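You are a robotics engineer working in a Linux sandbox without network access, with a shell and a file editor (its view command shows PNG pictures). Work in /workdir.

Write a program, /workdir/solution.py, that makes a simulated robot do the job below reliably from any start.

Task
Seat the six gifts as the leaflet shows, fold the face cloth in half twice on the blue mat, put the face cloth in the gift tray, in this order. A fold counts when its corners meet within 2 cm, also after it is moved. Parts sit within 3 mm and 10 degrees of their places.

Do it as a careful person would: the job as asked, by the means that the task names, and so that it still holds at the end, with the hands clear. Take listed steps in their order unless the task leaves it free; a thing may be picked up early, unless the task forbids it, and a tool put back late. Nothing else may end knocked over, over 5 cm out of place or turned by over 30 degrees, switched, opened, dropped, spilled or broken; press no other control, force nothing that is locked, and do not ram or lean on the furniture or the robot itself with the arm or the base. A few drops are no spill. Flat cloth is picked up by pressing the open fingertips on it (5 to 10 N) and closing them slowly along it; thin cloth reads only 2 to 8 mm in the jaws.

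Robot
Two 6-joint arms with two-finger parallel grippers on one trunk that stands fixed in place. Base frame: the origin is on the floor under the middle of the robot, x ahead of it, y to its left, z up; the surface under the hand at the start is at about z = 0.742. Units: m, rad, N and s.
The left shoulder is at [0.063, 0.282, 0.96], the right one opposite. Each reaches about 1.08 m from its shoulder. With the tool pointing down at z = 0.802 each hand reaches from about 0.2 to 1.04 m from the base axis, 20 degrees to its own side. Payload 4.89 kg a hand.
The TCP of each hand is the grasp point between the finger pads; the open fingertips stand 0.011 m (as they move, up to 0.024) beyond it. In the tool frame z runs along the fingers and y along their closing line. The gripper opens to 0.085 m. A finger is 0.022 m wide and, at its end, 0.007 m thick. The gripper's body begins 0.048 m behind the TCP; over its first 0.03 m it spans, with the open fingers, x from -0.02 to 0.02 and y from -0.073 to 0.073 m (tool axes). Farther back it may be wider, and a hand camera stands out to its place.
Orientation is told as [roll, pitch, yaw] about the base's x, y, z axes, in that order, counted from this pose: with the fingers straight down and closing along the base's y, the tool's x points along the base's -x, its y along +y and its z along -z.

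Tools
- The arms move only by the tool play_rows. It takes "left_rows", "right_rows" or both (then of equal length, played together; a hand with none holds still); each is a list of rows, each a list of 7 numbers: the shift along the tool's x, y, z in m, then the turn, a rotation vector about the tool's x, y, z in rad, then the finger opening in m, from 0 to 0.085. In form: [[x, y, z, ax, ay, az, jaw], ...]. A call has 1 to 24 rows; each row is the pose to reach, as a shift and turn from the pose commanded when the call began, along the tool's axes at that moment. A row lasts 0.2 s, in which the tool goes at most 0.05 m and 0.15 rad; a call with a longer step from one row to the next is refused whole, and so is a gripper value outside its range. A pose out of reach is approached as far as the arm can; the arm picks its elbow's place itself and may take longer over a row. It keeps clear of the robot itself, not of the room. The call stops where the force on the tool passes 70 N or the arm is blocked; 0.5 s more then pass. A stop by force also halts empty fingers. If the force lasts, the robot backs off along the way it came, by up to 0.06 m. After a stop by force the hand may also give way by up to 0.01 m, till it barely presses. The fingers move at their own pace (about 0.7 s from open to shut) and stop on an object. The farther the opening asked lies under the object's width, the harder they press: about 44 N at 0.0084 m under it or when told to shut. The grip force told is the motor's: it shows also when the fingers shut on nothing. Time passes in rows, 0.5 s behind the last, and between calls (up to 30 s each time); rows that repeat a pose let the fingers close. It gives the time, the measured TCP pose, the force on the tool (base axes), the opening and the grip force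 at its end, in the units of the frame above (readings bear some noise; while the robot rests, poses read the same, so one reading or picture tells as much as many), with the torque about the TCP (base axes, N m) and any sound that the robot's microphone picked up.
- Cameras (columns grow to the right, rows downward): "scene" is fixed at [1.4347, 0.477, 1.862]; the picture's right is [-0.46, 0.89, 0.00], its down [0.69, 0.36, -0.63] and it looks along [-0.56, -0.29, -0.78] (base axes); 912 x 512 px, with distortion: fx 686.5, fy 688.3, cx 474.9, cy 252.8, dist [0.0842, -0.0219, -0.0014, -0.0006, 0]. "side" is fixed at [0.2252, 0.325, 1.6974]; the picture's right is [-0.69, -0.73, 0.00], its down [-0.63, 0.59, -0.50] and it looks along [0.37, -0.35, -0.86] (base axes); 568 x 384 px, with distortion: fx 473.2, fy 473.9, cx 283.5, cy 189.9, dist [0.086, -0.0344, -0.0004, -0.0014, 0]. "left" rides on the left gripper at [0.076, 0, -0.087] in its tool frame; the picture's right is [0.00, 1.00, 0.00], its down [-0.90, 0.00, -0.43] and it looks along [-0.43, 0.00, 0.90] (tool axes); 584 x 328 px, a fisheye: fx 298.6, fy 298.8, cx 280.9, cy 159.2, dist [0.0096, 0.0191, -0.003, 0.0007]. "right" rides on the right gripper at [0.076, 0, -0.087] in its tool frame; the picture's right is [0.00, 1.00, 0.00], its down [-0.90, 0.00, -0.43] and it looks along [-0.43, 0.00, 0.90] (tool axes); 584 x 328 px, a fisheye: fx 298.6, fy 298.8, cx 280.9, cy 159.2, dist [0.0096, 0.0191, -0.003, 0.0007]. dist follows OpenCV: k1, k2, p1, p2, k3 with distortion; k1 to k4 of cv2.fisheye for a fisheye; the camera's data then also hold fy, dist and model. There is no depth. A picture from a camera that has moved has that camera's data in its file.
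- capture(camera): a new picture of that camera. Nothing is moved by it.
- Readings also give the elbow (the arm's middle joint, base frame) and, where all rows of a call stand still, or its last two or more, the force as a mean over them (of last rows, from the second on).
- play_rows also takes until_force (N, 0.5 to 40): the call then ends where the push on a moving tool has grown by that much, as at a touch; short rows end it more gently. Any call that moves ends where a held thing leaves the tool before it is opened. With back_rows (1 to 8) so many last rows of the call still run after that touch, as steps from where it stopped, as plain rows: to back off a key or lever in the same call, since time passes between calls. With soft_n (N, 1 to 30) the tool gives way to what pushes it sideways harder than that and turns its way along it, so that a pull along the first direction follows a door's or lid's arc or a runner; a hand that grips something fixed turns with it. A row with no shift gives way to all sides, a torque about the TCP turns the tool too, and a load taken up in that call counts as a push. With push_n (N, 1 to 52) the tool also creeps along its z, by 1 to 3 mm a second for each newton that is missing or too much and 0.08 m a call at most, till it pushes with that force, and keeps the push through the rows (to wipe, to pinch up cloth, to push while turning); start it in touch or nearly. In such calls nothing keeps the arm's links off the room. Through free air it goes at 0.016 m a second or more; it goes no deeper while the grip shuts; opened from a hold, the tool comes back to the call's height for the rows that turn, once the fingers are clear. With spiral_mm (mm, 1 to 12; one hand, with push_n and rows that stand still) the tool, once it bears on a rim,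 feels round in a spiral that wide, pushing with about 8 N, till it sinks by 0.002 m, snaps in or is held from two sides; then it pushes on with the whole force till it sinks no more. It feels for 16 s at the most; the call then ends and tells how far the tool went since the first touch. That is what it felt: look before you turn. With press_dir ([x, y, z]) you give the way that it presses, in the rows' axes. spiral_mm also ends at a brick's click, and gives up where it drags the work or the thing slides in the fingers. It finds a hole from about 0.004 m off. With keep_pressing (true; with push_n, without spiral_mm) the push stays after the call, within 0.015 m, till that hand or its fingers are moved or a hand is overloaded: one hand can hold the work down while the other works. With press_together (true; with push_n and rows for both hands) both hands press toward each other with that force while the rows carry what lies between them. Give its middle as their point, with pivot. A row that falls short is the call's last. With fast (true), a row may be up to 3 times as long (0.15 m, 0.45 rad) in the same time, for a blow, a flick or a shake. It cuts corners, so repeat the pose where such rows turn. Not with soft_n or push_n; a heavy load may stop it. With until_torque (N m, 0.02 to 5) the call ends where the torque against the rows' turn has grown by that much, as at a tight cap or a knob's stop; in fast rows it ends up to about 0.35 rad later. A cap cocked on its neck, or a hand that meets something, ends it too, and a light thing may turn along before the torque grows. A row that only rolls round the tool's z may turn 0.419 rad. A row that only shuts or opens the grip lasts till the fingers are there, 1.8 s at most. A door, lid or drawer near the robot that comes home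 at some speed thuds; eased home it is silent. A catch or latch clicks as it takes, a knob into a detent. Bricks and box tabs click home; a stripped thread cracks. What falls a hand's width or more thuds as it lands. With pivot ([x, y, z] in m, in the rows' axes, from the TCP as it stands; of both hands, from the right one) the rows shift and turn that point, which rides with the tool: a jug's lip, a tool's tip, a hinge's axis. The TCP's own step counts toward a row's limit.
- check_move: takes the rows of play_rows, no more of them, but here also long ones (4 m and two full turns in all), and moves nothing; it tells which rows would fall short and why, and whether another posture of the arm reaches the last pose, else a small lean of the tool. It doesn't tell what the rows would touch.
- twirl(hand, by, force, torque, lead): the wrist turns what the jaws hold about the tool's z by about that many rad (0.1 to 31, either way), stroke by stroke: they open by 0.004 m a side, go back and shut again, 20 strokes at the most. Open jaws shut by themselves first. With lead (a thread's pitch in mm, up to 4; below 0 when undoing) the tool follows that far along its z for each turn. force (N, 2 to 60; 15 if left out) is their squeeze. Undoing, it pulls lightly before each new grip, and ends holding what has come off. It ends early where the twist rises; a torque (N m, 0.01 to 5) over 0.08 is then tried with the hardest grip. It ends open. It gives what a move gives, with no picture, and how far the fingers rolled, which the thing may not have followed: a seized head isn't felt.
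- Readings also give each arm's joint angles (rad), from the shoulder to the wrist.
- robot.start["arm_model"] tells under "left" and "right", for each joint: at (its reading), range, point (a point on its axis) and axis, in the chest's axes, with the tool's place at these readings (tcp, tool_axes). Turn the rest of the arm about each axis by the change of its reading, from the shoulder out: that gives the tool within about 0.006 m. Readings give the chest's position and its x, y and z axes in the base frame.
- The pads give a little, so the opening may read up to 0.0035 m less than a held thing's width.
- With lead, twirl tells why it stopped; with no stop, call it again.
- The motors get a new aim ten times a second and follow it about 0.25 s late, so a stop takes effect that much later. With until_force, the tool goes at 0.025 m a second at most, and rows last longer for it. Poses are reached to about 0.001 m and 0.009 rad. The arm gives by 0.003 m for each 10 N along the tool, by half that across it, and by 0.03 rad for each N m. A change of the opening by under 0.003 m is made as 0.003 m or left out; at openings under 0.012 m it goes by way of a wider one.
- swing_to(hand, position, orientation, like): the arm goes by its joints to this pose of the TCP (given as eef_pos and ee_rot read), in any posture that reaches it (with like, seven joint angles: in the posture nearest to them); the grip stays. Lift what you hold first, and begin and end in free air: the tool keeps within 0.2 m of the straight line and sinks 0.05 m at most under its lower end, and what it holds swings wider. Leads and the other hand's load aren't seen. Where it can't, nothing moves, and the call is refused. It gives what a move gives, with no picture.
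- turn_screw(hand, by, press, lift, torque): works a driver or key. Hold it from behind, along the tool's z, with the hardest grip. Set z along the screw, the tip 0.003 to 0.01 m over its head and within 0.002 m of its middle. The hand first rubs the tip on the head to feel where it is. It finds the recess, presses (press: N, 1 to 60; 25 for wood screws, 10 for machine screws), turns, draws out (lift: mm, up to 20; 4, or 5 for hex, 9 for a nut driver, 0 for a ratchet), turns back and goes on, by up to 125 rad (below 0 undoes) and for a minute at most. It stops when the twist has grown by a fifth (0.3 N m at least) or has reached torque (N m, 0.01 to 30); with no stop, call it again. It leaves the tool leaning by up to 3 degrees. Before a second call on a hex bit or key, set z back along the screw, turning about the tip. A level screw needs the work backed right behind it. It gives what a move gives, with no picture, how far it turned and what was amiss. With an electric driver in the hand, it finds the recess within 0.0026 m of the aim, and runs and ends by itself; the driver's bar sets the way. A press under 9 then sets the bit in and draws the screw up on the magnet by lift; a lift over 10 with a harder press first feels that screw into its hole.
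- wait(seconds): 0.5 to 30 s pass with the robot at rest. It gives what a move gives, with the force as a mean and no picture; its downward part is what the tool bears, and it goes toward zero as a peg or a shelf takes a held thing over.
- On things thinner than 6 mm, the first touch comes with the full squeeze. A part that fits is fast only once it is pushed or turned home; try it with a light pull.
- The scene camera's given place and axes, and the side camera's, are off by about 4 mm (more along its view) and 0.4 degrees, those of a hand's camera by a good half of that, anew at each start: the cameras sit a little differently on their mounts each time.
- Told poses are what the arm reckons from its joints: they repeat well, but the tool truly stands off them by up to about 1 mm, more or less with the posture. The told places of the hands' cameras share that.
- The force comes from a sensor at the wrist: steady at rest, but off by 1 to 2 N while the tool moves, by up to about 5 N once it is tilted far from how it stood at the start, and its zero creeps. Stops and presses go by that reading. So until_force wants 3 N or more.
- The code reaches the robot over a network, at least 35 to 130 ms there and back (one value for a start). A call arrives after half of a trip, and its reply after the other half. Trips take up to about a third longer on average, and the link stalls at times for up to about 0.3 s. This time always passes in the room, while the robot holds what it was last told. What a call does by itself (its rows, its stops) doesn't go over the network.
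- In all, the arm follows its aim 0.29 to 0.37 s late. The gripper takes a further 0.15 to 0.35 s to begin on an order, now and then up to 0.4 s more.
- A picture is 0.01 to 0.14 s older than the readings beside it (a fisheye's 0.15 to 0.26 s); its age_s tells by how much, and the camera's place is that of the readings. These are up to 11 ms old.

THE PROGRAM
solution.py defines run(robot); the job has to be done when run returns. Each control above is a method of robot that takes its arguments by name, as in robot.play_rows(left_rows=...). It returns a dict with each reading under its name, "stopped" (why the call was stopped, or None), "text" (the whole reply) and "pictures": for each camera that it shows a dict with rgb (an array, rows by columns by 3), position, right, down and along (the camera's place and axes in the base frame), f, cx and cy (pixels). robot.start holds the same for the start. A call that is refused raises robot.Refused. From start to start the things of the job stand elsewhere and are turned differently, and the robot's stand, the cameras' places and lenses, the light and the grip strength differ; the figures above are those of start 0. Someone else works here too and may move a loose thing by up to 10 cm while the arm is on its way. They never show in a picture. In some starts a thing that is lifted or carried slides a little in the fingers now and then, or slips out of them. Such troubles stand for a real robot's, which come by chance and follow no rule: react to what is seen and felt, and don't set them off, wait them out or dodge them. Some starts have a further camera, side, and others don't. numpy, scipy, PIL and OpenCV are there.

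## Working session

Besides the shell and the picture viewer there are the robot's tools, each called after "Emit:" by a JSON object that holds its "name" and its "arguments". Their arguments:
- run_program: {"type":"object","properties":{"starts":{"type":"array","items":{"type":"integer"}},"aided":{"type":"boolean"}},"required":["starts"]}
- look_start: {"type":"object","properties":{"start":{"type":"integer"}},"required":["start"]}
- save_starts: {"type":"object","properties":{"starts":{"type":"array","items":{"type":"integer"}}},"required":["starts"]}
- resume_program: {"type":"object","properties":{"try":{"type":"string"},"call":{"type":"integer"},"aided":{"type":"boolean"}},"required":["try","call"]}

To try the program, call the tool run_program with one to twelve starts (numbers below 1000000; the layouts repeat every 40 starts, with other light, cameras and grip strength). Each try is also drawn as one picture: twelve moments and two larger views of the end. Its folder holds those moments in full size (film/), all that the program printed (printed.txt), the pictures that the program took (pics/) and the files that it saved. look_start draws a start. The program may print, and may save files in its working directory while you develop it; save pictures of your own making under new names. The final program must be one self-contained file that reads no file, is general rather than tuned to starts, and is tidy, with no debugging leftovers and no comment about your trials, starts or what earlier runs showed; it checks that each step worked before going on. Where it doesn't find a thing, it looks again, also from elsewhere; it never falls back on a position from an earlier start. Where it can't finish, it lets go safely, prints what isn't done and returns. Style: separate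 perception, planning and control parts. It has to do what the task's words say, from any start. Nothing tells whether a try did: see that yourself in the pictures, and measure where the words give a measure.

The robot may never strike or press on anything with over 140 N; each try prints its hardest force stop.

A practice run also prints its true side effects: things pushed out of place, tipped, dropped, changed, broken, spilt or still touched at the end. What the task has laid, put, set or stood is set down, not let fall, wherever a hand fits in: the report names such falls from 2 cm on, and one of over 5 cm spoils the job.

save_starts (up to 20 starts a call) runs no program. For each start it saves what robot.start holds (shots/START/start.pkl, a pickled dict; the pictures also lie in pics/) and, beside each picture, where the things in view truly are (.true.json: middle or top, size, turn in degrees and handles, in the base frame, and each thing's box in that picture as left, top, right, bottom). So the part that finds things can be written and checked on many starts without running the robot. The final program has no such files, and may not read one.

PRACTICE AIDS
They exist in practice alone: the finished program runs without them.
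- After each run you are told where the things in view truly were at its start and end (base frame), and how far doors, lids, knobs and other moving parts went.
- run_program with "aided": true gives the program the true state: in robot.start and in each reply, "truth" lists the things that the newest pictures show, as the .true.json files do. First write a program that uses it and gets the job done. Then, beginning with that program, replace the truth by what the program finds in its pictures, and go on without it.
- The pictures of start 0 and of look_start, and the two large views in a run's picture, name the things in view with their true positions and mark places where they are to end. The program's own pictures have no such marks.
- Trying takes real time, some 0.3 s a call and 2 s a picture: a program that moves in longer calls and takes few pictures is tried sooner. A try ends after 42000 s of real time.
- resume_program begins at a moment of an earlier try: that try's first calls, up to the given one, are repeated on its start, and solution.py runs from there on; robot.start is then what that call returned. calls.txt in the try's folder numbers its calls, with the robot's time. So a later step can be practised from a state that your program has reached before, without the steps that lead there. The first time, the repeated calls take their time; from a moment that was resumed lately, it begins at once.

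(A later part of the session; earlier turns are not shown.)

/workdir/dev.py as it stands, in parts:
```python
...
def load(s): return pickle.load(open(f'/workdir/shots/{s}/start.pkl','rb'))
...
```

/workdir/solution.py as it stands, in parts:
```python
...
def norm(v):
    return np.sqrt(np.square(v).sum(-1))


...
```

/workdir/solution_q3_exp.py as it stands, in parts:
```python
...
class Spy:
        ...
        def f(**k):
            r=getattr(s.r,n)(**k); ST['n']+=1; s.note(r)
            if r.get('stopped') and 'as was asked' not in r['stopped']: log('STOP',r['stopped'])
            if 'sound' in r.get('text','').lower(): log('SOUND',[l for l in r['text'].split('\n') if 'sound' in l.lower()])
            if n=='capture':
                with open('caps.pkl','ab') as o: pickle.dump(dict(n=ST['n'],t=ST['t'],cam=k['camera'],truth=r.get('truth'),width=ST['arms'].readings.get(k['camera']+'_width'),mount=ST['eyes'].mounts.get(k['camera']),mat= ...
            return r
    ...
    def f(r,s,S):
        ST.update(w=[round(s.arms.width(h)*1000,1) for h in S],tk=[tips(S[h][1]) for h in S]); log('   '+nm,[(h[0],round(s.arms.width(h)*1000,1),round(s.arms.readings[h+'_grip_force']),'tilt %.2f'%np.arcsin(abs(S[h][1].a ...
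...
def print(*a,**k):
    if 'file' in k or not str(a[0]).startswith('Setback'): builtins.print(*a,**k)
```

```bash
cd /workdir && cat > t/miss.py <<'E'
import sys,glob,cv2,numpy as np
rows=[]
for s in sys.argv[1:]:
    d='runs/070_start'+s
    L=[l.split() for l in open(d+'/calls.txt') if l[0].isdigit()]
    C=[(int(l[0]),float(l[1])) for l in L if l[-1]=='capture']
    F=sorted([f for f in glob.glob(d+'/pics/*.png') if '/000_' not in f],key=lambda f:int(f.split('/')[-1].split('_')[0]))
    print(s,len(C),len(F),' '.join('%d:%s'%(c[0],f.split('/')[-1][:-4]) for c,f in list(zip(C,F))[8:30]))
E
python t/miss.py 699 700 704 708; sed -n 590,660p src/60_control.py
```

```text
699 93 93 36:047_right 38:049_right 40:052_right 42:055_right 44:057_right 46:060_right 48:062_right 51:066_right 52:067_scene 53:068_side 56:072_right 58:074_right 60:077_right 62:079_right 64:082_left 66:085_left 68:087_left 70:089_left 72:092_left 75:096_left 82:104_left 89:113_left
700 109 109 30:038_right 32:041_right 34:043_right 36:046_right 44:056_left 46:058_left 48:061_left 50:063_left 52:066_left 53:067_scene 54:068_side 56:070_right 58:072_right 60:075_left 62:078_right 64:080_left 67:084_right 69:086_right 71:089_right 75:094_right 77:097_right 84:105_right
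704 124 124 35:045_left 37:048_left 39:051_left 41:053_left 43:056_left 46:060_left 48:063_left 50:065_left 51:066_scene 52:067_side 54:069_right 56:071_right 59:075_left 61:077_right 64:081_right 66:084_right 68:086_right 70:088_right 72:091_right 74:093_right 82:103_right 88:110_right
708 183 183 36:046_right 38:048_right 40:051_right 43:055_right 46:059_right 48:062_right 50:064_right 52:067_right 53:068_scene 54:069_side 56:071_right 58:073_right 60:076_right 62:078_right 64:080_right 67:084_right 69:086_right 71:089_right 73:091_right 75:094_right 82:102_right 88:109_right

    def held_at(self, gift, plan, hang, goal):
        """The hand's pose that has the held gift standing at a spot."""
        end = gift_grasp(gift, goal, plan.yaw + plan.turn, plan.pitch)
        return Pose(at_height(end.position, goal.foot + hang), end.axes, self.arms.openings[plan.hand])

    def carry(self, gift, plan, hang, goal):
        arms, hand, end = self.arms, plan.hand, self.held_at(gift, plan, hang, goal)
        if self.bench.margin(hand, end) < -0.005:
            raise Setback("the place is out of this hand's reach")
        way = carry_way(self.bench, gift, hand, arms.pose(hand), end, hang)
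        arms.clear_way(hand, way)
        arms.move(hand, *way, step=0.016, turn=0.1)

    def lower(self, hand, end):
        """Go down until the held gift touches; gives how far above the end pose that was."""
        arms = self.arms
        above = shifted(end, UP * (arms.pose(hand).position[2] - end.position[2]))
        arms.move(hand, above, shifted(end, UP * min(0.02, above.position[2] - end.position[2])), step=0.012)
        arms.move(hand, shifted(end, -UP * 0.01), step=0.002, until_force=5)
        return arms.pose(hand).position[2] - end.position[2]

    def release(self, hand, spread=0.007):
        self.arms.grip(hand, min(OPEN, self.arms.width(hand) + spread))
        self.arms.move(hand, shifted(self.arms.pose(hand), UP * HOVER))

    def put_aside(self, gift, plan, hang, spot):
        self.carry(gift, plan, hang, spot)
        self.lower(plan.hand, self.held_at(gift, plan, hang, spot))
        self.release(plan.hand)
        self.bench.loose[gift] = spot

    def insert(self, gift, plan, hang, origin):
        """Set the held gift into its pocket, and see that it sits there."""
        arms, hand = self.arms, plan.hand
        try:
            self.hover(gift, plan, hang)
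        except Setback:
            if arms.holds(hand):
                self.put_aside(gift, plan._replace(turn=0.0), hang, origin)
                self.eyes.find_tray()
            raise
        if self.lower(hand, self.held_at(gift, plan, hang, self.bench.pocket(gift))) > 0.0065:
            arms.play({hand: [arms.pose(hand)] * 3}, push_n=7, spiral_mm=4)
        self.release(hand)
        arms.grip(hand, OPEN)
        view = self.eyes.view(hand)
        self.eyes.track_tray(view)
        if not sits_in([view], gift, self.bench.pocket(gift)):
            raise Setback(f"the {gift.name} did not go into its pocket")
        self.bench.seated.add(gift)

    def hover(self, gift, plan, hang):
        """Carry the gift on until a close view shows its pocket right under it."""
        for _ in range(4):
            aim = self.bench.pocket(gift)
            self.carry(gift, plan, hang, aim)
            if not self.eyes.track_tray(self.eyes.view(plan.hand)):
                self.eyes.find_tray([self.eyes.view(camera) for camera in self.eyes.fixed], False)
            elif norm(self.bench.pocket(gift).pose[:2] - aim.pose[:2]) < 0.008:
                return
        raise Setback("the pocket could not be measured")
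```

```bash
cd /workdir && cat >> t/miss.py <<'E'
    k=[i for i,f in enumerate(F) if 'scene' in f and i>8][0]
    j=max(i for i in range(k) if C[i+1][0]-C[i][0]>=6)
    cam=F[j].split('_')[-1]
    sel=[j-1,j,j+1,k]
    ims=[]
    for i in sel:
        im=cv2.resize(cv2.imread(F[i]),(440,247),interpolation=cv2.INTER_AREA); cv2.putText(im,'%s call %d t%.0f %s'%(s,*C[i],F[i].split('_')[-1][:-4]),(4,16),0,.5,(0,255,255),1); ims.append(im)
    rows.append(np.hstack(ims))
cv2.imwrite('v/miss070.png',np.vstack(rows))
E
python t/miss.py 699 700 704 708 >/dev/null
```

```text
(no output)
```

View /workdir/v/miss070.png

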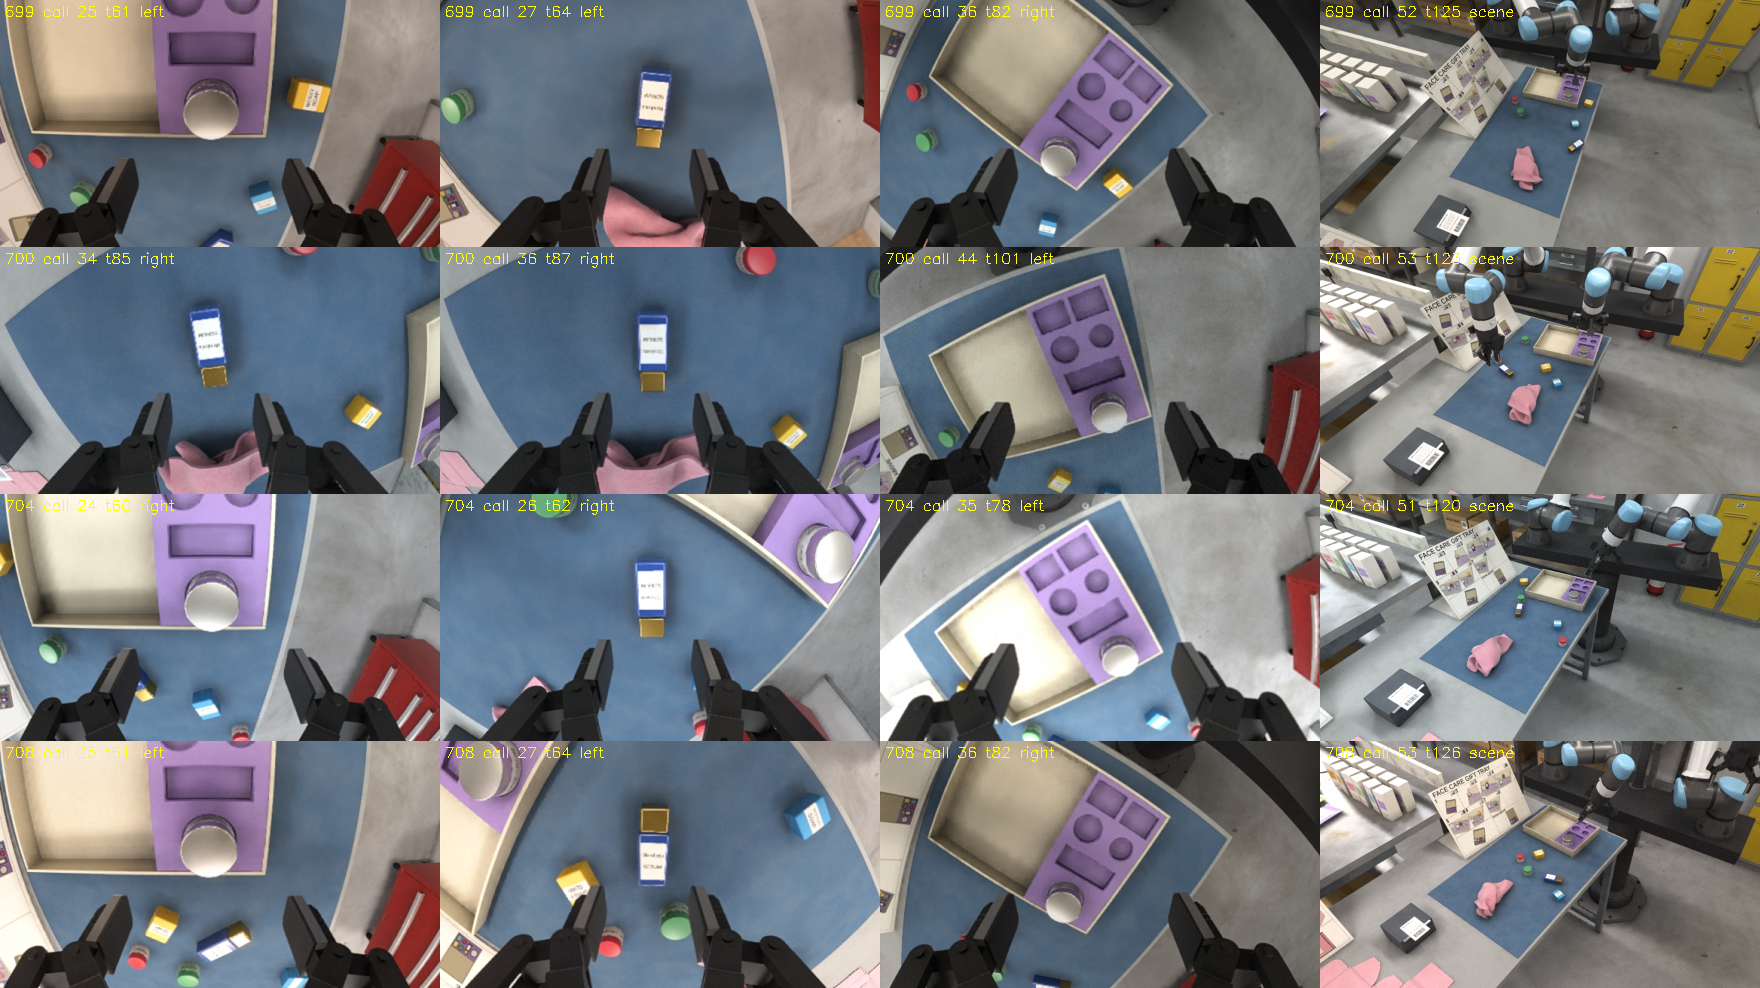

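```bash
cd /workdir && cmp solution.py solution_070.py && python - <<'E'
import json,numpy as np
for s,f,px,p0 in ((699,'067',(255,146),(.802,.089)),(700,'067',(186,123),(.785,-.156)),(704,'066',(199,115),(.629,-.177)),(708,'068',(234,137),(.626,-.073))):
    c=json.load(open(f'runs/070_start{s}/pics/{f}_scene.json')); u,v=np.array(px)*912/440
    F=c.get('f',c.get('fx')); d=np.array(c['along'])+np.array(c['right'])*(u-c['cx'])/F+np.array(c['down'])*(v-c['cy'])/F
    o=np.array(c['position']); p=o+d*(.76-o[2])/d[2]; print(s,p[:2].round(3),'shift mm',round(np.linalg.norm(p[:2]-p0)*1e3))
E
```

```text
699 [0.806 0.185] shift mm 96
700 [ 0.728 -0.15 ] shift mm 57
704 [ 0.648 -0.266] shift mm 91
708 [ 0.663 -0.025] shift mm 60
```

Emit:
{"name": "run_program", "arguments": {"starts": [711,715,717,718,722,724,725,733,736,742,745,752]}}

```text
start 711: the program ran to its end; ended at 2052 s after 795 calls; force stops 0; side effects: none; picture: runs/071_start711/film.png
truly, at the start (base frame, m): gift tray middle [0.518, -0.012, 0.759], turned -170.0 degrees; face cream jar middle [0.699, 0.188, 0.76], turned 75.0 degrees; serum bottle middle [0.709, -0.016, 0.754], turned 22.0 degrees; eye cream pot middle [0.886, -0.011, 0.756], turned -173.0 degrees; lip balm pot middle [0.827, 0.045, 0.756], turned -17.0 degrees; guest soap middle [0.711, 0.085, 0.754], turned 38.0 degrees; guest soap middle [0.84, 0.193, 0.754], turned -15.0 degrees; face cloth middle [0.949, 0.132, 0.768], its own corners [[1.011, 0.189, 0.745], [0.92, 0.094, 0.747], [0.854, 0.055, 0.745], [1.003, 0.099, 0.757]], 24% lying open; blue mat top [0.771, 0.034, 0.742], turned -168.0 degrees; gift tray top [0.528, -0.065, 0.746], turned -170.0 degrees; gift leaflet middle [0.717, -0.319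, 0.873], turned -168.0 degrees
truly, at the end (base frame, m): gift tray middle [0.532, -0.009, 0.759], turned -172.0 degrees; face cream jar middle [0.588, 0.088, 0.784], turned 93.0 degrees; serum bottle middle [0.534, 0.08, 0.778], turned -172.0 degrees; eye cream pot middle [0.492, 0.048, 0.78], turned -161.0 degrees; lip balm pot middle [0.485, 0.099, 0.78], turned -8.0 degrees; guest soap middle [0.447, 0.043, 0.778], turned 8.0 degrees; guest soap middle [0.44, 0.092, 0.778], turned 9.0 degrees; face cloth middle [0.534, -0.065, 0.76], its own corners [[0.585, 0.007, 0.761], [0.581, -0.002, 0.749], [0.586, -0.006, 0.774], [0.593, 0.005, 0.764]], 26% lying open; blue mat top [0.771, 0.034, 0.742], turned -168.0 degrees; gift tray top [0.54, -0.062, 0.746], turned -172.0 degrees
truly, parts that move: mailer right inner wall turns from 90 (shut) to 0 (open) degrees: 0 at the start, 0 to 0 on the way, 0 at the end; mailer right wall top turns from 90 (shut) to 0 (open) degrees: 0 at the start, 0 to 0 on the way, 0 at the end; mailer right front ear turns from 90 (shut) to 0 (open) degrees: -0 at the start, -0 to -0 on the way, -0 at the end; mailer right outer wall turns from 90 (shut) to 0 (open) degrees: -0 at the start, -0 to -0 on the way, -0 at the end
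Setback: stopped in row 6 (left hand): the held thing left the tool; the commanded pose is now the measured one.
Setback: the corners of the face cloth lie 18 mm apart.
Setback: the corners of the face cloth lie 19 mm apart.
Setback: the corners of the face cloth lie 19 mm apart.
Done: the six gifts are seated, and the face cloth lies folded twice in the tray.

start 715: the program ran to its end; ended at 1280 s after 538 calls; force stops 1, the hardest at 70 N; side effects: none; picture: runs/071_start715/film.png
truly, at the start (base frame, m): gift tray middle [0.405, 0.053, 0.759], turned -179.0 degrees; face cream jar middle [0.514, -0.156, 0.76], turned 119.0 degrees; serum bottle middle [0.621, -0.057, 0.754], turned -76.0 degrees; eye cream pot middle [0.672, 0.129, 0.756], turned -152.0 degrees; lip balm pot middle [0.703, -0.064, 0.756], turned -141.0 degrees; guest soap middle [0.61, -0.142, 0.754], turned 59.0 degrees; guest soap middle [0.587, 0.064, 0.754], turned -61.0 degrees; face cloth middle [0.83, 0.131, 0.765], its own corners [[0.914, 0.144, 0.745], [0.793, 0.098, 0.748], [0.711, 0.092, 0.745], [0.864, 0.099, 0.777]], 28% lying open; blue mat top [0.629, 0.028, 0.742], turned -175.0 degrees; gift tray top [0.406, 0.0, 0.746], turned -179.0 degrees; gift leaflet middle [0.693, -0.314, 0.873], turned -171.0 degrees
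truly, at the end (base frame, m): gift tray middle [0.408, 0.059, 0.759], turned 180.0 degrees; face cream jar middle [0.477, 0.147, 0.784], turned 88.0 degrees; serum bottle middle [0.423, 0.146, 0.778], turned -180.0 degrees; eye cream pot middle [0.376, 0.122, 0.78], turned -138.0 degrees; lip balm pot middle [0.377, 0.173, 0.78], turned -141.0 degrees; guest soap middle [0.331, 0.122, 0.778], turned 1.0 degrees; guest soap middle [0.331, 0.172, 0.778], turned 0.0 degrees; face cloth middle [0.398, 0.006, 0.761], its own corners [[0.453, 0.074, 0.757], [0.454, 0.059, 0.769], [0.456, 0.058, 0.75], [0.457, 0.068, 0.754]], 26% lying open; blue mat top [0.629, 0.028, 0.742], turned -175.0 degrees; gift tray top [0.407, 0.006, 0.746], turned 180.0 degrees
truly, parts that move: mailer right inner wall turns from 90 (shut) to 0 (open) degrees: 0 at the start, 0 to 0 on the way, 0 at the end; mailer right lid wing turns from 90 (shut) to 0 (open) degrees: 0 at the start, 0 to 0 on the way, 0 at the end; mailer right wall top turns from 90 (shut) to 0 (open) degrees: 0 at the start, 0 to 0 on the way, 0 at the end; mailer right outer wall turns from 90 (shut) to 0 (open) degrees: -0 at the start, -0 to -0 on the way, -0 at the end; mailer right front ear turns from 90 (shut) to 0 (open) degrees: -0 at the start, -0 to -0 on the way, -0 at the end; mailer right back ear turns from 90 (shut) to 0 (open) degrees: 0 at the start, 0 to 0 on the way, 0 at the end
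Setback: stopped in row 6 (left hand): the held thing left the tool; the commanded pose is now the measured one.
Setback: the lip balm pot is not in the fingers.
Setback: stopped in row 5 (left hand): the held thing left the tool; the commanded pose is now the measured one.
Setback: the fingers did not get the face cloth.
Setback: stopped in row 6 (left hand): the held thing left the tool; the commanded pose is now the measured one.
Setback: the corners of the face cloth lie 23 mm apart.
Done: the six gifts are seated, and the face cloth lies folded twice in the tray.

start 717: the program ran to its end; ended at 799 s after 338 calls; force stops 0; side effects: none; picture: runs/071_start717/film.png
truly, at the start (base frame, m): gift tray middle [0.41, -0.108, 0.759], turned -173.0 degrees; face cream jar middle [0.708, 0.088, 0.76], turned 14.0 degrees; serum bottle middle [0.615, -0.007, 0.754], turned 147.0 degrees; eye cream pot middle [0.704, -0.153, 0.756], turned 177.0 degrees; lip balm pot middle [0.574, -0.166, 0.756], turned 142.0 degrees; guest soap middle [0.787, -0.211, 0.754], turned -67.0 degrees; guest soap middle [0.597, 0.075, 0.754], turned 142.0 degrees; face cloth middle [0.809, -0.104, 0.768], its own corners [[0.856, -0.04, 0.745], [0.787, -0.146, 0.748], [0.746, -0.202, 0.745], [0.871, -0.12, 0.764]], 24% lying open; blue mat top [0.658, -0.09, 0.742], turned -178.0 degrees; gift tray top [0.416, -0.16, 0.746], turned -173.0 degrees; gift leaflet middle [0.609, -0.439, 0.873], turned 180.0 degrees
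truly, at the end (base frame, m): gift tray middle [0.411, -0.107, 0.759], turned -173.0 degrees; face cream jar middle [0.47, -0.012, 0.784], turned 20.0 degrees; serum bottle middle [0.415, -0.018, 0.778], turned -173.0 degrees; eye cream pot middle [0.373, -0.048, 0.78], turned -179.0 degrees; lip balm pot middle [0.367, 0.002, 0.78], turned 148.0 degrees; guest soap middle [0.327, -0.054, 0.778], turned 7.0 degrees; guest soap middle [0.321, -0.004, 0.778], turned -173.0 degrees; face cloth middle [0.405, -0.163, 0.762], its own corners [[0.469, -0.208, 0.749], [0.475, -0.202, 0.767], [0.477, -0.217, 0.759], [0.477, -0.215, 0.752]], 25% lying open; blue mat top [0.658, -0.09, 0.742], turned -178.0 degrees; gift tray top [0.417, -0.16, 0.746], turned -173.0 degrees; gift leaflet middle [0.609, -0.439, 0.873], turned 180.0 degrees
truly, parts that move: mailer right inner wall turns from 90 (shut) to 0 (open) degrees: 0 at the start, 0 to 0 on the way, 0 at the end; mailer right wall top turns from 90 (shut) to 0 (open) degrees: 0 at the start, 0 to 0 on the way, 0 at the end; mailer right back ear turns from 90 (shut) to 0 (open) degrees: 0 at the start, 0 to 0 on the way, 0 at the end; mailer right lid wing turns from 90 (shut) to 0 (open) degrees: 0 at the start, 0 to 0 on the way, 0 at the end
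Setback: stopped in row 7 (right hand): the held thing left the tool; the commanded pose is now the measured one.
Done: the six gifts are seated, and the face cloth lies folded twice in the tray.

start 718: the program ran to its end; ended at 1276 s after 514 calls; force stops 0; side effects: none; picture: runs/071_start718/film.png
truly, at the start (base frame, m): gift tray middle [0.472, 0.058, 0.759], turned 162.0 degrees; face cream jar middle [0.668, -0.094, 0.76], turned -63.0 degrees; serum bottle middle [0.785, -0.14, 0.754], turned 96.0 degrees; eye cream pot middle [0.538, -0.168, 0.756], turned 57.0 degrees; lip balm pot middle [0.622, -0.154, 0.756], turned -10.0 degrees; guest soap middle [0.732, -0.002, 0.754], turned 173.0 degrees; guest soap middle [0.683, 0.059, 0.754], turned -81.0 degrees; face cloth middle [0.957, -0.078, 0.765], its own corners [[1.04, -0.095, 0.745], [0.911, -0.1, 0.748], [0.829, -0.076, 0.745], [0.976, -0.12, 0.777]], 28% lying open; blue mat top [0.686, -0.052, 0.742], turned 167.0 degrees; gift tray top [0.456, 0.007, 0.746], turned 162.0 degrees; gift leaflet middle [0.517, -0.38, 0.873], turned 166.0 degrees
truly, at the end (base frame, m): gift tray middle [0.472, 0.058, 0.759], turned 162.0 degrees; face cream jar middle [0.566, 0.119, 0.784], turned -81.0 degrees; serum bottle middle [0.514, 0.136, 0.778], turned 162.0 degrees; eye cream pot middle [0.462, 0.128, 0.78], turned 39.0 degrees; lip balm pot middle [0.478, 0.176, 0.78], turned 7.0 degrees; guest soap middle [0.419, 0.141, 0.778], turned 161.0 degrees; guest soap middle [0.434, 0.189, 0.778], turned -18.0 degrees; face cloth middle [0.452, 0.012, 0.761], its own corners [[0.485, -0.059, 0.749], [0.49, -0.068, 0.753], [0.496, -0.066, 0.76], [0.495, -0.054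, 0.768]], 25% lying open; blue mat top [0.686, -0.052, 0.742], turned 167.0 degrees; gift tray top [0.456, 0.007, 0.746], turned 162.0 degrees; gift leaflet middle [0.517, -0.38, 0.873], turned 166.0 degrees
truly, parts that move: mailer right inner wall turns from 90 (shut) to 0 (open) degrees: 0 at the start, 0 to 0 on the way, 0 at the end; mailer right wall top turns from 90 (shut) to 0 (open) degrees: 0 at the start, 0 to 0 on the way, 0 at the end; mailer right outer wall turns from 90 (shut) to 0 (open) degrees: -0 at the start, -0 to -0 on the way, -0 at the end; mailer right front ear turns from 90 (shut) to 0 (open) degrees: -0 at the start, -0 to -0 on the way, -0 at the end; mailer right back ear turns from 90 (shut) to 0 (open) degrees: 0 at the start, 0 to 0 on the way, 0 at the end
Setback: the corners of the face cloth lie 26 mm apart.
Done: the six gifts are seated, and the face cloth lies folded twice in the tray.

start 722: the program ran to its end; ended at 581 s after 262 calls; force stops 0; side effects: none; picture: runs/071_start722/film.png
truly, at the start (base frame, m): gift tray middle [0.445, -0.188, 0.759], turned 165.0 degrees; face cream jar middle [0.595, -0.355, 0.76], turned -42.0 degrees; serum bottle middle [0.625, -0.269, 0.754], turned -98.0 degrees; eye cream pot middle [0.739, -0.052, 0.756], turned 3.0 degrees; lip balm pot middle [0.679, -0.405, 0.756], turned 57.0 degrees; guest soap middle [0.678, -0.209, 0.754], turned 23.0 degrees; guest soap middle [0.721, -0.329, 0.754], turned 123.0 degrees; face cloth middle [0.925, -0.289, 0.767], its own corners [[1.0, -0.268, 0.745], [0.88, -0.298, 0.748], [0.806, -0.303, 0.745], [0.953, -0.346, 0.745]], 23% lying open; blue mat top [0.659, -0.224, 0.742], turned 167.0 degrees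; gift tray top [0.431, -0.239, 0.746], turned 165.0 degrees; gift leaflet middle [0.469, -0.519, 0.873], turned 167.0 degrees
truly, at the end (base frame, m): gift tray middle [0.447, -0.188, 0.759], turned 165.0 degrees; face cream jar middle [0.537, -0.121, 0.784], turned -27.0 degrees; serum bottle middle [0.484, -0.108, 0.778], turned 165.0 degrees; eye cream pot middle [0.433, -0.119, 0.78], turned 14.0 degrees; lip balm pot middle [0.446, -0.07, 0.78], turned 69.0 degrees; guest soap middle [0.389, -0.106, 0.778], turned -16.0 degrees; guest soap middle [0.402, -0.058, 0.778], turned 164.0 degrees; face cloth middle [0.425, -0.236, 0.762], its own corners [[0.462, -0.305, 0.749], [0.466, -0.302, 0.767], [0.476, -0.309, 0.76], [0.474, -0.31, 0.755]], 24% lying open; blue mat top [0.659, -0.224, 0.742], turned 167.0 degrees; gift tray top [0.433, -0.239, 0.746], turned 165.0 degrees; gift leaflet middle [0.469, -0.519, 0.873], turned 167.0 degrees
truly, parts that move: mailer right inner wall turns from 90 (shut) to 0 (open) degrees: 0 at the start, 0 to 0 on the way, 0 at the end; mailer right wall top turns from 90 (shut) to 0 (open) degrees: 0 at the start, 0 to 0 on the way, 0 at the end; mailer right back ear turns from 90 (shut) to 0 (open) degrees: 0 at the start, 0 to 0 on the way, 0 at the end; mailer right outer wall turns from 90 (shut) to 0 (open) degrees: -0 at the start, -0 to -0 on the way, -0 at the end; mailer right lid wing turns from 90 (shut) to 0 (open) degrees: 0 at the start, 0 to 0 on the way, 0 at the end
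Done: the six gifts are seated, and the face cloth lies folded twice in the tray.

start 724: the program ran to its end; ended at 1192 s after 489 calls; force stops 0; side effects: none; picture: runs/071_start724/film.png
truly, at the start (base frame, m): gift tray middle [0.476, 0.057, 0.759], turned 174.0 degrees; face cream jar middle [0.707, 0.147, 0.76], turned 21.0 degrees; serum bottle middle [0.618, -0.075, 0.754], turned -33.0 degrees; eye cream pot middle [0.651, -0.215, 0.756], turned 37.0 degrees; lip balm pot middle [0.75, -0.098, 0.756], turned -149.0 degrees; guest soap middle [0.706, 0.011, 0.754], turned 146.0 degrees; guest soap middle [0.787, 0.07, 0.754], turned -45.0 degrees; face cloth middle [0.932, -0.08, 0.767], its own corners [[0.998, -0.037, 0.745], [0.89, -0.101, 0.747], [0.835, -0.127, 0.745], [0.978, -0.135, 0.745]], 23% lying open; blue mat top [0.71, -0.028, 0.742], turned 173.0 degrees; gift tray top [0.47, 0.004, 0.746], turned 174.0 degrees; gift leaflet middle [0.633, -0.36, 0.873], turned 175.0 degrees; boxed perfume middle [0.79, -0.632, 0.925], turned 90.0 degrees
truly, at the end (base frame, m): gift tray middle [0.477, 0.057, 0.759], turned 174.0 degrees; face cream jar middle [0.556, 0.137, 0.784], turned 16.0 degrees; serum bottle middle [0.502, 0.143, 0.778], turned 174.0 degrees; eye cream pot middle [0.453, 0.123, 0.78], turned 30.0 degrees; lip balm pot middle [0.458, 0.174, 0.78], turned -157.0 degrees; guest soap middle [0.407, 0.128, 0.778], turned 174.0 degrees; guest soap middle [0.412, 0.178, 0.778], turned -6.0 degrees; face cloth middle [0.481, 0.003, 0.76], its own corners [[0.412, -0.052, 0.753], [0.412, -0.04, 0.749], [0.414, -0.038, 0.772], [0.411, -0.052, 0.759]], 26% lying open; blue mat top [0.71, -0.028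, 0.742], turned 173.0 degrees; gift tray top [0.472, 0.004, 0.746], turned 174.0 degrees; gift leaflet middle [0.633, -0.36, 0.873], turned 175.0 degrees
truly, parts that move: mailer right inner wall turns from 90 (shut) to 0 (open) degrees: 0 at the start, 0 to 0 on the way, 0 at the end; mailer right wall top turns from 90 (shut) to 0 (open) degrees: 0 at the start, 0 to 0 on the way, 0 at the end; mailer right outer wall turns from 90 (shut) to 0 (open) degrees: -0 at the start, -0 to -0 on the way, -0 at the end; mailer right front ear turns from 90 (shut) to 0 (open) degrees: -0 at the start, -0 to -0 on the way, -0 at the end
Setback: the serum bottle is not in the fingers.
Setback: the corners of the face cloth lie 20 mm apart.
Done: the six gifts are seated, and the face cloth lies folded twice in the tray.

start 725: the program ran to its end; ended at 819 s after 356 calls; force stops 0; side effects: none; picture: runs/071_start725/film.png
truly, at the start (base frame, m): gift tray middle [0.514, 0.178, 0.759], turned -134.0 degrees; face cream jar middle [0.713, 0.279, 0.76], turned -140.0 degrees; serum bottle middle [0.833, 0.326, 0.754], turned -102.0 degrees; eye cream pot middle [0.854, 0.236, 0.756], turned -70.0 degrees; lip balm pot middle [0.791, 0.274, 0.756], turned -45.0 degrees; guest soap middle [0.611, 0.446, 0.754], turned 62.0 degrees; guest soap middle [0.658, 0.362, 0.754], turned 133.0 degrees; face cloth middle [0.836, 0.536, 0.768], its own corners [[0.885, 0.593, 0.745], [0.808, 0.5, 0.745], [0.754, 0.445, 0.745], [0.901, 0.528, 0.773]], 23% lying open; blue mat top [0.689, 0.334, 0.742], turned -141.0 degrees; gift tray top [0.552, 0.141, 0.746], turned -134.0 degrees; gift leaflet middle [0.805, -0.011, 0.873], turned -142.0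 degrees
truly, at the end (base frame, m): gift tray middle [0.515, 0.179, 0.759], turned -134.0 degrees; face cream jar middle [0.499, 0.29, 0.784], turned -154.0 degrees; serum bottle middle [0.462, 0.25, 0.778], turned -134.0 degrees; eye cream pot middle [0.448, 0.199, 0.78], turned -87.0 degrees; lip balm pot middle [0.411, 0.235, 0.78], turned -59.0 degrees; guest soap middle [0.416, 0.167, 0.778], turned 46.0 degrees; guest soap middle [0.38, 0.202, 0.778], turned 46.0 degrees; face cloth middle [0.553, 0.135, 0.762], its own corners [[0.555, 0.221, 0.754], [0.559, 0.223, 0.76], [0.556, 0.216, 0.77], [0.552, 0.21, 0.749]], 25% lying open; blue mat top [0.689, 0.334, 0.742], turned -141.0 degrees; gift tray top [0.553, 0.142, 0.746], turned -134.0 degrees
truly, parts that move: mailer right inner wall turns from 90 (shut) to 0 (open) degrees: 0 at the start, 0 to 0 on the way, 0 at the end; mailer right wall top turns from 90 (shut) to 0 (open) degrees: 0 at the start, 0 to 0 on the way, 0 at the end; mailer right back ear turns from 90 (shut) to 0 (open) degrees: 0 at the start, 0 to 0 on the way, 0 at the end; mailer right lid wing turns from 90 (shut) to 0 (open) degrees: 0 at the start, 0 to 0 on the way, 0 at the end; mailer right outer wall turns from 90 (shut) to 0 (open) degrees: -0 at the start, -0 to -0 on the way, -0 at the end
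Setback: the face cream jar is not in the fingers.
Done: the six gifts are seated, and the face cloth lies folded twice in the tray.

start 733: the program ran to its end; ended at 940 s after 426 calls; force stops 0; side effects: none; picture: runs/071_start733/film.png
truly, at the start (base frame, m): gift tray middle [0.82, 0.018, 0.759], turned -77.0 degrees; face cream jar middle [0.756, 0.305, 0.76], turned 4.0 degrees; serum bottle middle [0.896, 0.411, 0.754], turned -69.0 degrees; eye cream pot middle [0.945, 0.235, 0.756], turned 116.0 degrees; lip balm pot middle [0.844, 0.301, 0.756], turned -73.0 degrees; guest soap middle [0.82, 0.223, 0.754], turned -90.0 degrees; guest soap middle [0.71, 0.218, 0.754], turned 40.0 degrees; face cloth middle [0.679, 0.46, 0.768], its own corners [[0.635, 0.52, 0.745], [0.712, 0.424, 0.748], [0.742, 0.357, 0.745], [0.706, 0.518, 0.759]], 24% lying open; blue mat top [0.796, 0.263, 0.742], turned -78.0 degrees; gift tray top [0.872, 0.03, 0.746], turned -77.0 degrees; address label middle [0.767, 0.788, 0.815], turned -78.0 degrees; mailer right inner wall middle [0.611, 0.821, 0.741], turned to 0.0 degrees (shut 90.0, open 0.0); mailer right wall top middle [0.603, 0.858, 0.741], turned to 0.0 degrees (shut 90.0, open 0.0); label feeder middle [0.809, 0.797, 0.777], turned -78.0 degrees; mailer right front ear middle [0.501, 0.89, 0.741], turned to -0.0 degrees (shut 90.0, open 0.0); mailer right outer wall middle [0.595, 0.896, 0.741], turned to -0.0 degrees (shut 90.0, open 0.0)
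truly, at the end (base frame, m): gift tray middle [0.819, 0.024, 0.759], turned -78.0 degrees; face cream jar middle [0.719, 0.074, 0.784], turned 16.0 degrees; serum bottle middle [0.731, 0.021, 0.778], turned -78.0 degrees; eye cream pot middle [0.764, -0.019, 0.78], turned 97.0 degrees; lip balm pot middle [0.714, -0.03, 0.78], turned -67.0 degrees; guest soap middle [0.773, -0.064, 0.778], turned -78.0 degrees; guest soap middle [0.724, -0.075, 0.778], turned 102.0 degrees; face cloth middle [0.872, 0.034, 0.763], its own corners [[0.92, 0.105, 0.761], [0.921, 0.093, 0.77], [0.925, 0.095, 0.749], [0.916, 0.102, 0.751]], 24% lying open; blue mat top [0.796, 0.263, 0.742], turned -78.0 degrees; gift tray top [0.871, 0.035, 0.746], turned -78.0 degrees
truly, parts that move: mailer right inner wall turns from 90 (shut) to 0 (open) degrees: 0 at the start, 0 to 0 on the way, 0 at the end; mailer right wall top turns from 90 (shut) to 0 (open) degrees: 0 at the start, 0 to 0 on the way, 0 at the end; mailer right front ear turns from 90 (shut) to 0 (open) degrees: -0 at the start, -0 to -0 on the way, -0 at the end; mailer right outer wall turns from 90 (shut) to 0 (open) degrees: -0 at the start, -0 to -0 on the way, -0 at the end; mailer right back ear turns from 90 (shut) to 0 (open) degrees: 0 at the start, 0 to 0 on the way, 0 at the end; mailer right lid wing turns from 90 (shut) to 0 (open) degrees: 0 at the start, 0 to 0 on the way, 0 at the end
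Setback: the serum bottle is not in the fingers.
Setback: the tray is not where it was.
Setback: the tray is not where it was.
Setback: the tray is not where it was.
Setback: the tray is not where it was.
Setback: the tray is not where it was.
Setback: the tray is not where it was.
Setback: the tray is not where it was.
Setback: a finger met something.
Done: the six gifts are seated, and the face cloth lies folded twice in the tray.

start 736: the program ran to its end; ended at 586 s after 256 calls; force stops 0; side effects: none; picture: runs/071_start736/film.png
truly, at the start (base frame, m): gift tray middle [0.753, -0.269, 0.759], turned -98.0 degrees; face cream jar middle [0.968, -0.174, 0.76], turned -62.0 degrees; serum bottle middle [0.794, 0.006, 0.754], turned -82.0 degrees; eye cream pot middle [0.712, 0.093, 0.756], turned 30.0 degrees; lip balm pot middle [0.92, -0.092, 0.756], turned 13.0 degrees; guest soap middle [0.794, -0.071, 0.754], turned 10.0 degrees; guest soap middle [0.708, -0.027, 0.754], turned -44.0 degrees; face cloth middle [0.868, 0.16, 0.768], its own corners [[0.811, 0.214, 0.745], [0.907, 0.133, 0.748], [0.953, 0.081, 0.745], [0.893, 0.218, 0.766]], 24% lying open; blue mat top [0.809, -0.049, 0.742], turned -97.0 degrees; gift tray top [0.805, -0.276, 0.746], turned -98.0 degrees; address label middle [0.946, 0.458, 0.815], turned -97.0 degrees; mailer right inner wall middle [0.808, 0.539, 0.741], turned to 0.0 degrees (shut 90.0, open 0.0)
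truly, at the end (base frame, m): gift tray middle [0.753, -0.268, 0.759], turned -98.0 degrees; face cream jar middle [0.675, -0.187, 0.784], turned -70.0 degrees; serum bottle middle [0.667, -0.241, 0.778], turned -98.0 degrees; eye cream pot middle [0.686, -0.291, 0.78], turned 22.0 degrees; lip balm pot middle [0.635, -0.283, 0.78], turned 5.0 degrees; guest soap middle [0.68, -0.335, 0.778], turned 82.0 degrees; guest soap middle [0.63, -0.329, 0.778], turned -98.0 degrees; face cloth middle [0.815, -0.275, 0.763], its own corners [[0.753, -0.323, 0.749], [0.755, -0.333, 0.752], [0.747, -0.333, 0.759], [0.749, -0.319, 0.767]], 24% lying open; blue mat top [0.809, -0.049, 0.742], turned -97.0 degrees; gift tray top [0.805, -0.276, 0.746], turned -98.0 degrees
truly, parts that move: mailer right inner wall turns from 90 (shut) to 0 (open) degrees: 0 at the start, 0 to 0 on the way, 0 at the end; mailer right wall top turns from 90 (shut) to 0 (open) degrees: 0 at the start, 0 to 0 on the way, 0 at the end; mailer right outer wall turns from 90 (shut) to 0 (open) degrees: -0 at the start, -0 to -0 on the way, -0 at the end; mailer right back ear turns from 90 (shut) to 0 (open) degrees: 0 at the start, 0 to 0 on the way, 0 at the end; mailer right lid wing turns from 90 (shut) to 0 (open) degrees: 0 at the start, 0 to 0 on the way, 0 at the end; mailer right front ear turns from 90 (shut) to 0 (open) degrees: -0 at the start, -0 to -0 on the way, -0 at the end
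Setback: stopped in row 3 (left hand): the held thing left the tool; the commanded pose is now the measured one.
Done: the six gifts are seated, and the face cloth lies folded twice in the tray.

start 742: the program ran to its end; ended at 1825 s after 738 calls; force stops 0; side effects: none; picture: runs/071_start742/film.png
truly, at the start (base frame, m): gift tray middle [0.53, 0.16, 0.759], turned -174.0 degrees; face cream jar middle [0.712, 0.023, 0.76], turned -157.0 degrees; serum bottle middle [0.761, 0.113, 0.754], turned -89.0 degrees; eye cream pot middle [0.796, 0.178, 0.756], turned -131.0 degrees; lip balm pot middle [0.787, 0.266, 0.756], turned -9.0 degrees; guest soap middle [0.723, 0.175, 0.754], turned -17.0 degrees; guest soap middle [0.69, 0.272, 0.754], turned -59.0 degrees; face cloth middle [0.998, 0.188, 0.767], its own corners [[1.053, 0.247, 0.745], [0.967, 0.157, 0.747], [0.916, 0.114, 0.745], [1.059, 0.165, 0.753]], 22% lying open; blue mat top [0.785, 0.13, 0.742], turned -172.0 degrees; gift tray top [0.536, 0.107, 0.746], turned -174.0 degrees; gift leaflet middle [0.776, -0.201, 0.873], turned -172.0 degrees
truly, at the end (base frame, m): gift tray middle [0.533, 0.162, 0.759], turned -176.0 degrees; face cream jar middle [0.596, 0.254, 0.784], turned -153.0 degrees; serum bottle middle [0.543, 0.25, 0.778], turned -176.0 degrees; eye cream pot middle [0.498, 0.223, 0.78], turned -128.0 degrees; lip balm pot middle [0.495, 0.274, 0.78], turned -33.0 degrees; guest soap middle [0.453, 0.22, 0.778], turned 4.0 degrees; guest soap middle [0.45, 0.269, 0.778], turned 4.0 degrees; face cloth middle [0.534, 0.115, 0.762], its own corners [[0.604, 0.056, 0.759], [0.603, 0.061, 0.752], [0.59, 0.059, 0.749], [0.59, 0.057, 0.769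]], 26% lying open; blue mat top [0.785, 0.13, 0.742], turned -172.0 degrees; gift tray top [0.537, 0.109, 0.746], turned -176.0 degrees
truly, parts that move: mailer right inner wall turns from 90 (shut) to 0 (open) degrees: 0 at the start, 0 to 0 on the way, 0 at the end; mailer right wall top turns from 90 (shut) to 0 (open) degrees: 0 at the start, 0 to 0 on the way, 0 at the end; mailer right outer wall turns from 90 (shut) to 0 (open) degrees: -0 at the start, -0 to -0 on the way, -0 at the end; mailer right back ear turns from 90 (shut) to 0 (open) degrees: 0 at the start, 0 to 0 on the way, 0 at the end; mailer right front ear turns from 90 (shut) to 0 (open) degrees: -0 at the start, -0 to -0 on the way, -0 at the end
Setback: the lip balm pot is not in the fingers.
Setback: stopped in row 6 (left hand): the held thing left the tool; the commanded pose is now the measured one.
Setback: stopped in row 7 (left hand): the held thing left the tool; the commanded pose is now the measured one.
Setback: stopped in row 5 (right hand): the held thing left the tool; the commanded pose is now the measured one.
Setback: the face cloth could not be spread out.
Done: the six gifts are seated, and the face cloth lies folded twice in the tray.

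start 745: the program ran to its end; ended at 1687 s after 674 calls; force stops 0; side effects: none; picture: runs/071_start745/film.png
truly, at the start (base frame, m): gift tray middle [0.544, -0.135, 0.759], turned -10.0 degrees; face cream jar middle [0.722, -0.134, 0.76], turned -15.0 degrees; serum bottle middle [0.87, -0.116, 0.754], turned 129.0 degrees; eye cream pot middle [0.806, -0.263, 0.756], turned 47.0 degrees; lip balm pot middle [0.739, 0.004, 0.756], turned 23.0 degrees; guest soap middle [0.876, -0.381, 0.754], turned 38.0 degrees; guest soap middle [0.707, -0.363, 0.754], turned -161.0 degrees; face cloth middle [1.012, -0.177, 0.769], its own corners [[1.08, -0.141, 0.745], [0.971, -0.2, 0.748], [0.911, -0.217, 0.745], [1.057, -0.225, 0.745]], 21% lying open; blue mat top [0.783, -0.187, 0.742], turned 174.0 degrees; gift tray top [0.553, -0.083, 0.746], turned -10.0 degrees; gift leaflet middle [0.651, -0.512, 0.873], turned 171.0 degrees
truly, at the end (base frame, m): gift tray middle [0.544, -0.135, 0.759], turned -10.0 degrees; face cream jar middle [0.46, -0.211, 0.784], turned -23.0 degrees; serum bottle middle [0.514, -0.219, 0.778], turned -9.0 degrees; eye cream pot middle [0.565, -0.203, 0.78], turned 37.0 degrees; lip balm pot middle [0.556, -0.253, 0.78], turned 18.0 degrees; guest soap middle [0.61, -0.21, 0.778], turned -9.0 degrees; guest soap middle [0.601, -0.26, 0.778], turned 171.0 degrees; face cloth middle [0.541, -0.084, 0.764], its own corners [[0.598, -0.138, 0.749], [0.599, -0.149, 0.753], [0.592, -0.153, 0.757], [0.597, -0.138, 0.771]], 25% lying open; blue mat top [0.783, -0.187, 0.742], turned 174.0 degrees; gift tray top [0.553, -0.083, 0.746], turned -10.0 degrees
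truly, parts that move: mailer right inner wall turns from 90 (shut) to 0 (open) degrees: 0 at the start, 0 to 0 on the way, 0 at the end; mailer right wall top turns from 90 (shut) to 0 (open) degrees: 0 at the start, 0 to 0 on the way, 0 at the end; mailer right outer wall turns from 90 (shut) to 0 (open) degrees: -0 at the start, -0 to -0 on the way, -0 at the end; mailer right back ear turns from 90 (shut) to 0 (open) degrees: 0 at the start, 0 to 0 on the way, 0 at the end; mailer right lid wing turns from 90 (shut) to 0 (open) degrees: 0 at the start, 0 to 0 on the way, 0 at the end; mailer right front ear turns from 90 (shut) to 0 (open) degrees: -0 at the start, -0 to -0 on the way, -0 at the end
Setback: the lip balm pot is not in the fingers.
Setback: the face cloth could not be spread out.
Setback: the corners of the face cloth lie 20 mm apart.
Done: the six gifts are seated, and the face cloth lies folded twice in the tray.

start 752: the program ran to its end; ended at 580 s after 243 calls; force stops 0; side effects: none; picture: runs/071_start752/film.png
truly, at the start (base frame, m): gift tray middle [0.552, -0.163, 0.759], turned -154.0 degrees; face cream jar middle [0.787, -0.01, 0.76], turned -175.0 degrees; serum bottle middle [0.627, 0.111, 0.754], turned 29.0 degrees; eye cream pot middle [0.703, -0.02, 0.756], turned -45.0 degrees; lip balm pot middle [0.741, 0.078, 0.756], turned -2.0 degrees; guest soap middle [0.808, -0.117, 0.754], turned 109.0 degrees; guest soap middle [0.445, 0.013, 0.754], turned -174.0 degrees; face cloth middle [0.839, 0.197, 0.769], its own corners [[0.877, 0.262, 0.745], [0.823, 0.159, 0.748], [0.771, 0.098, 0.745], [0.895, 0.195, 0.764]], 23% lying open; blue mat top [0.722, 0.006, 0.742], turned -144.0 degrees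; gift tray top [0.575, -0.211, 0.746], turned -154.0 degrees; gift leaflet middle [0.841, -0.347, 0.873], turned -147.0 degrees
truly, at the end (base frame, m): gift tray middle [0.551, -0.164, 0.759], turned -154.0 degrees; face cream jar middle [0.575, -0.054, 0.784], turned -147.0 degrees; serum bottle middle [0.527, -0.079, 0.778], turned -154.0 degrees; eye cream pot middle [0.495, -0.121, 0.78], turned -52.0 degrees; lip balm pot middle [0.473, -0.074, 0.78], turned -5.0 degrees; guest soap middle [0.454, -0.14, 0.778], turned 26.0 degrees; guest soap middle [0.432, -0.095, 0.778], turned -154.0 degrees; face cloth middle [0.574, -0.225, 0.763], its own corners [[0.606, -0.14, 0.758], [0.608, -0.149, 0.752], [0.598, -0.154, 0.749], [0.595, -0.145, 0.768]], 25% lying open; blue mat top [0.722, 0.006, 0.742], turned -144.0 degrees; gift tray top [0.573, -0.212, 0.746], turned -154.0 degrees
truly, parts that move: mailer right inner wall turns from 90 (shut) to 0 (open) degrees: 0 at the start, 0 to 0 on the way, 0 at the end; mailer right wall top turns from 90 (shut) to 0 (open) degrees: 0 at the start, 0 to 0 on the way, 0 at the end; mailer right outer wall turns from 90 (shut) to 0 (open) degrees: -0 at the start, -0 to -0 on the way, -0 at the end; mailer right front ear turns from 90 (shut) to 0 (open) degrees: -0 at the start, -0 to -0 on the way, -0 at the end; mailer right back ear turns from 90 (shut) to 0 (open) degrees: 0 at the start, 0 to 0 on the way, 0 at the end
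Done: the six gifts are seated, and the face cloth lies folded twice in the tray.
```

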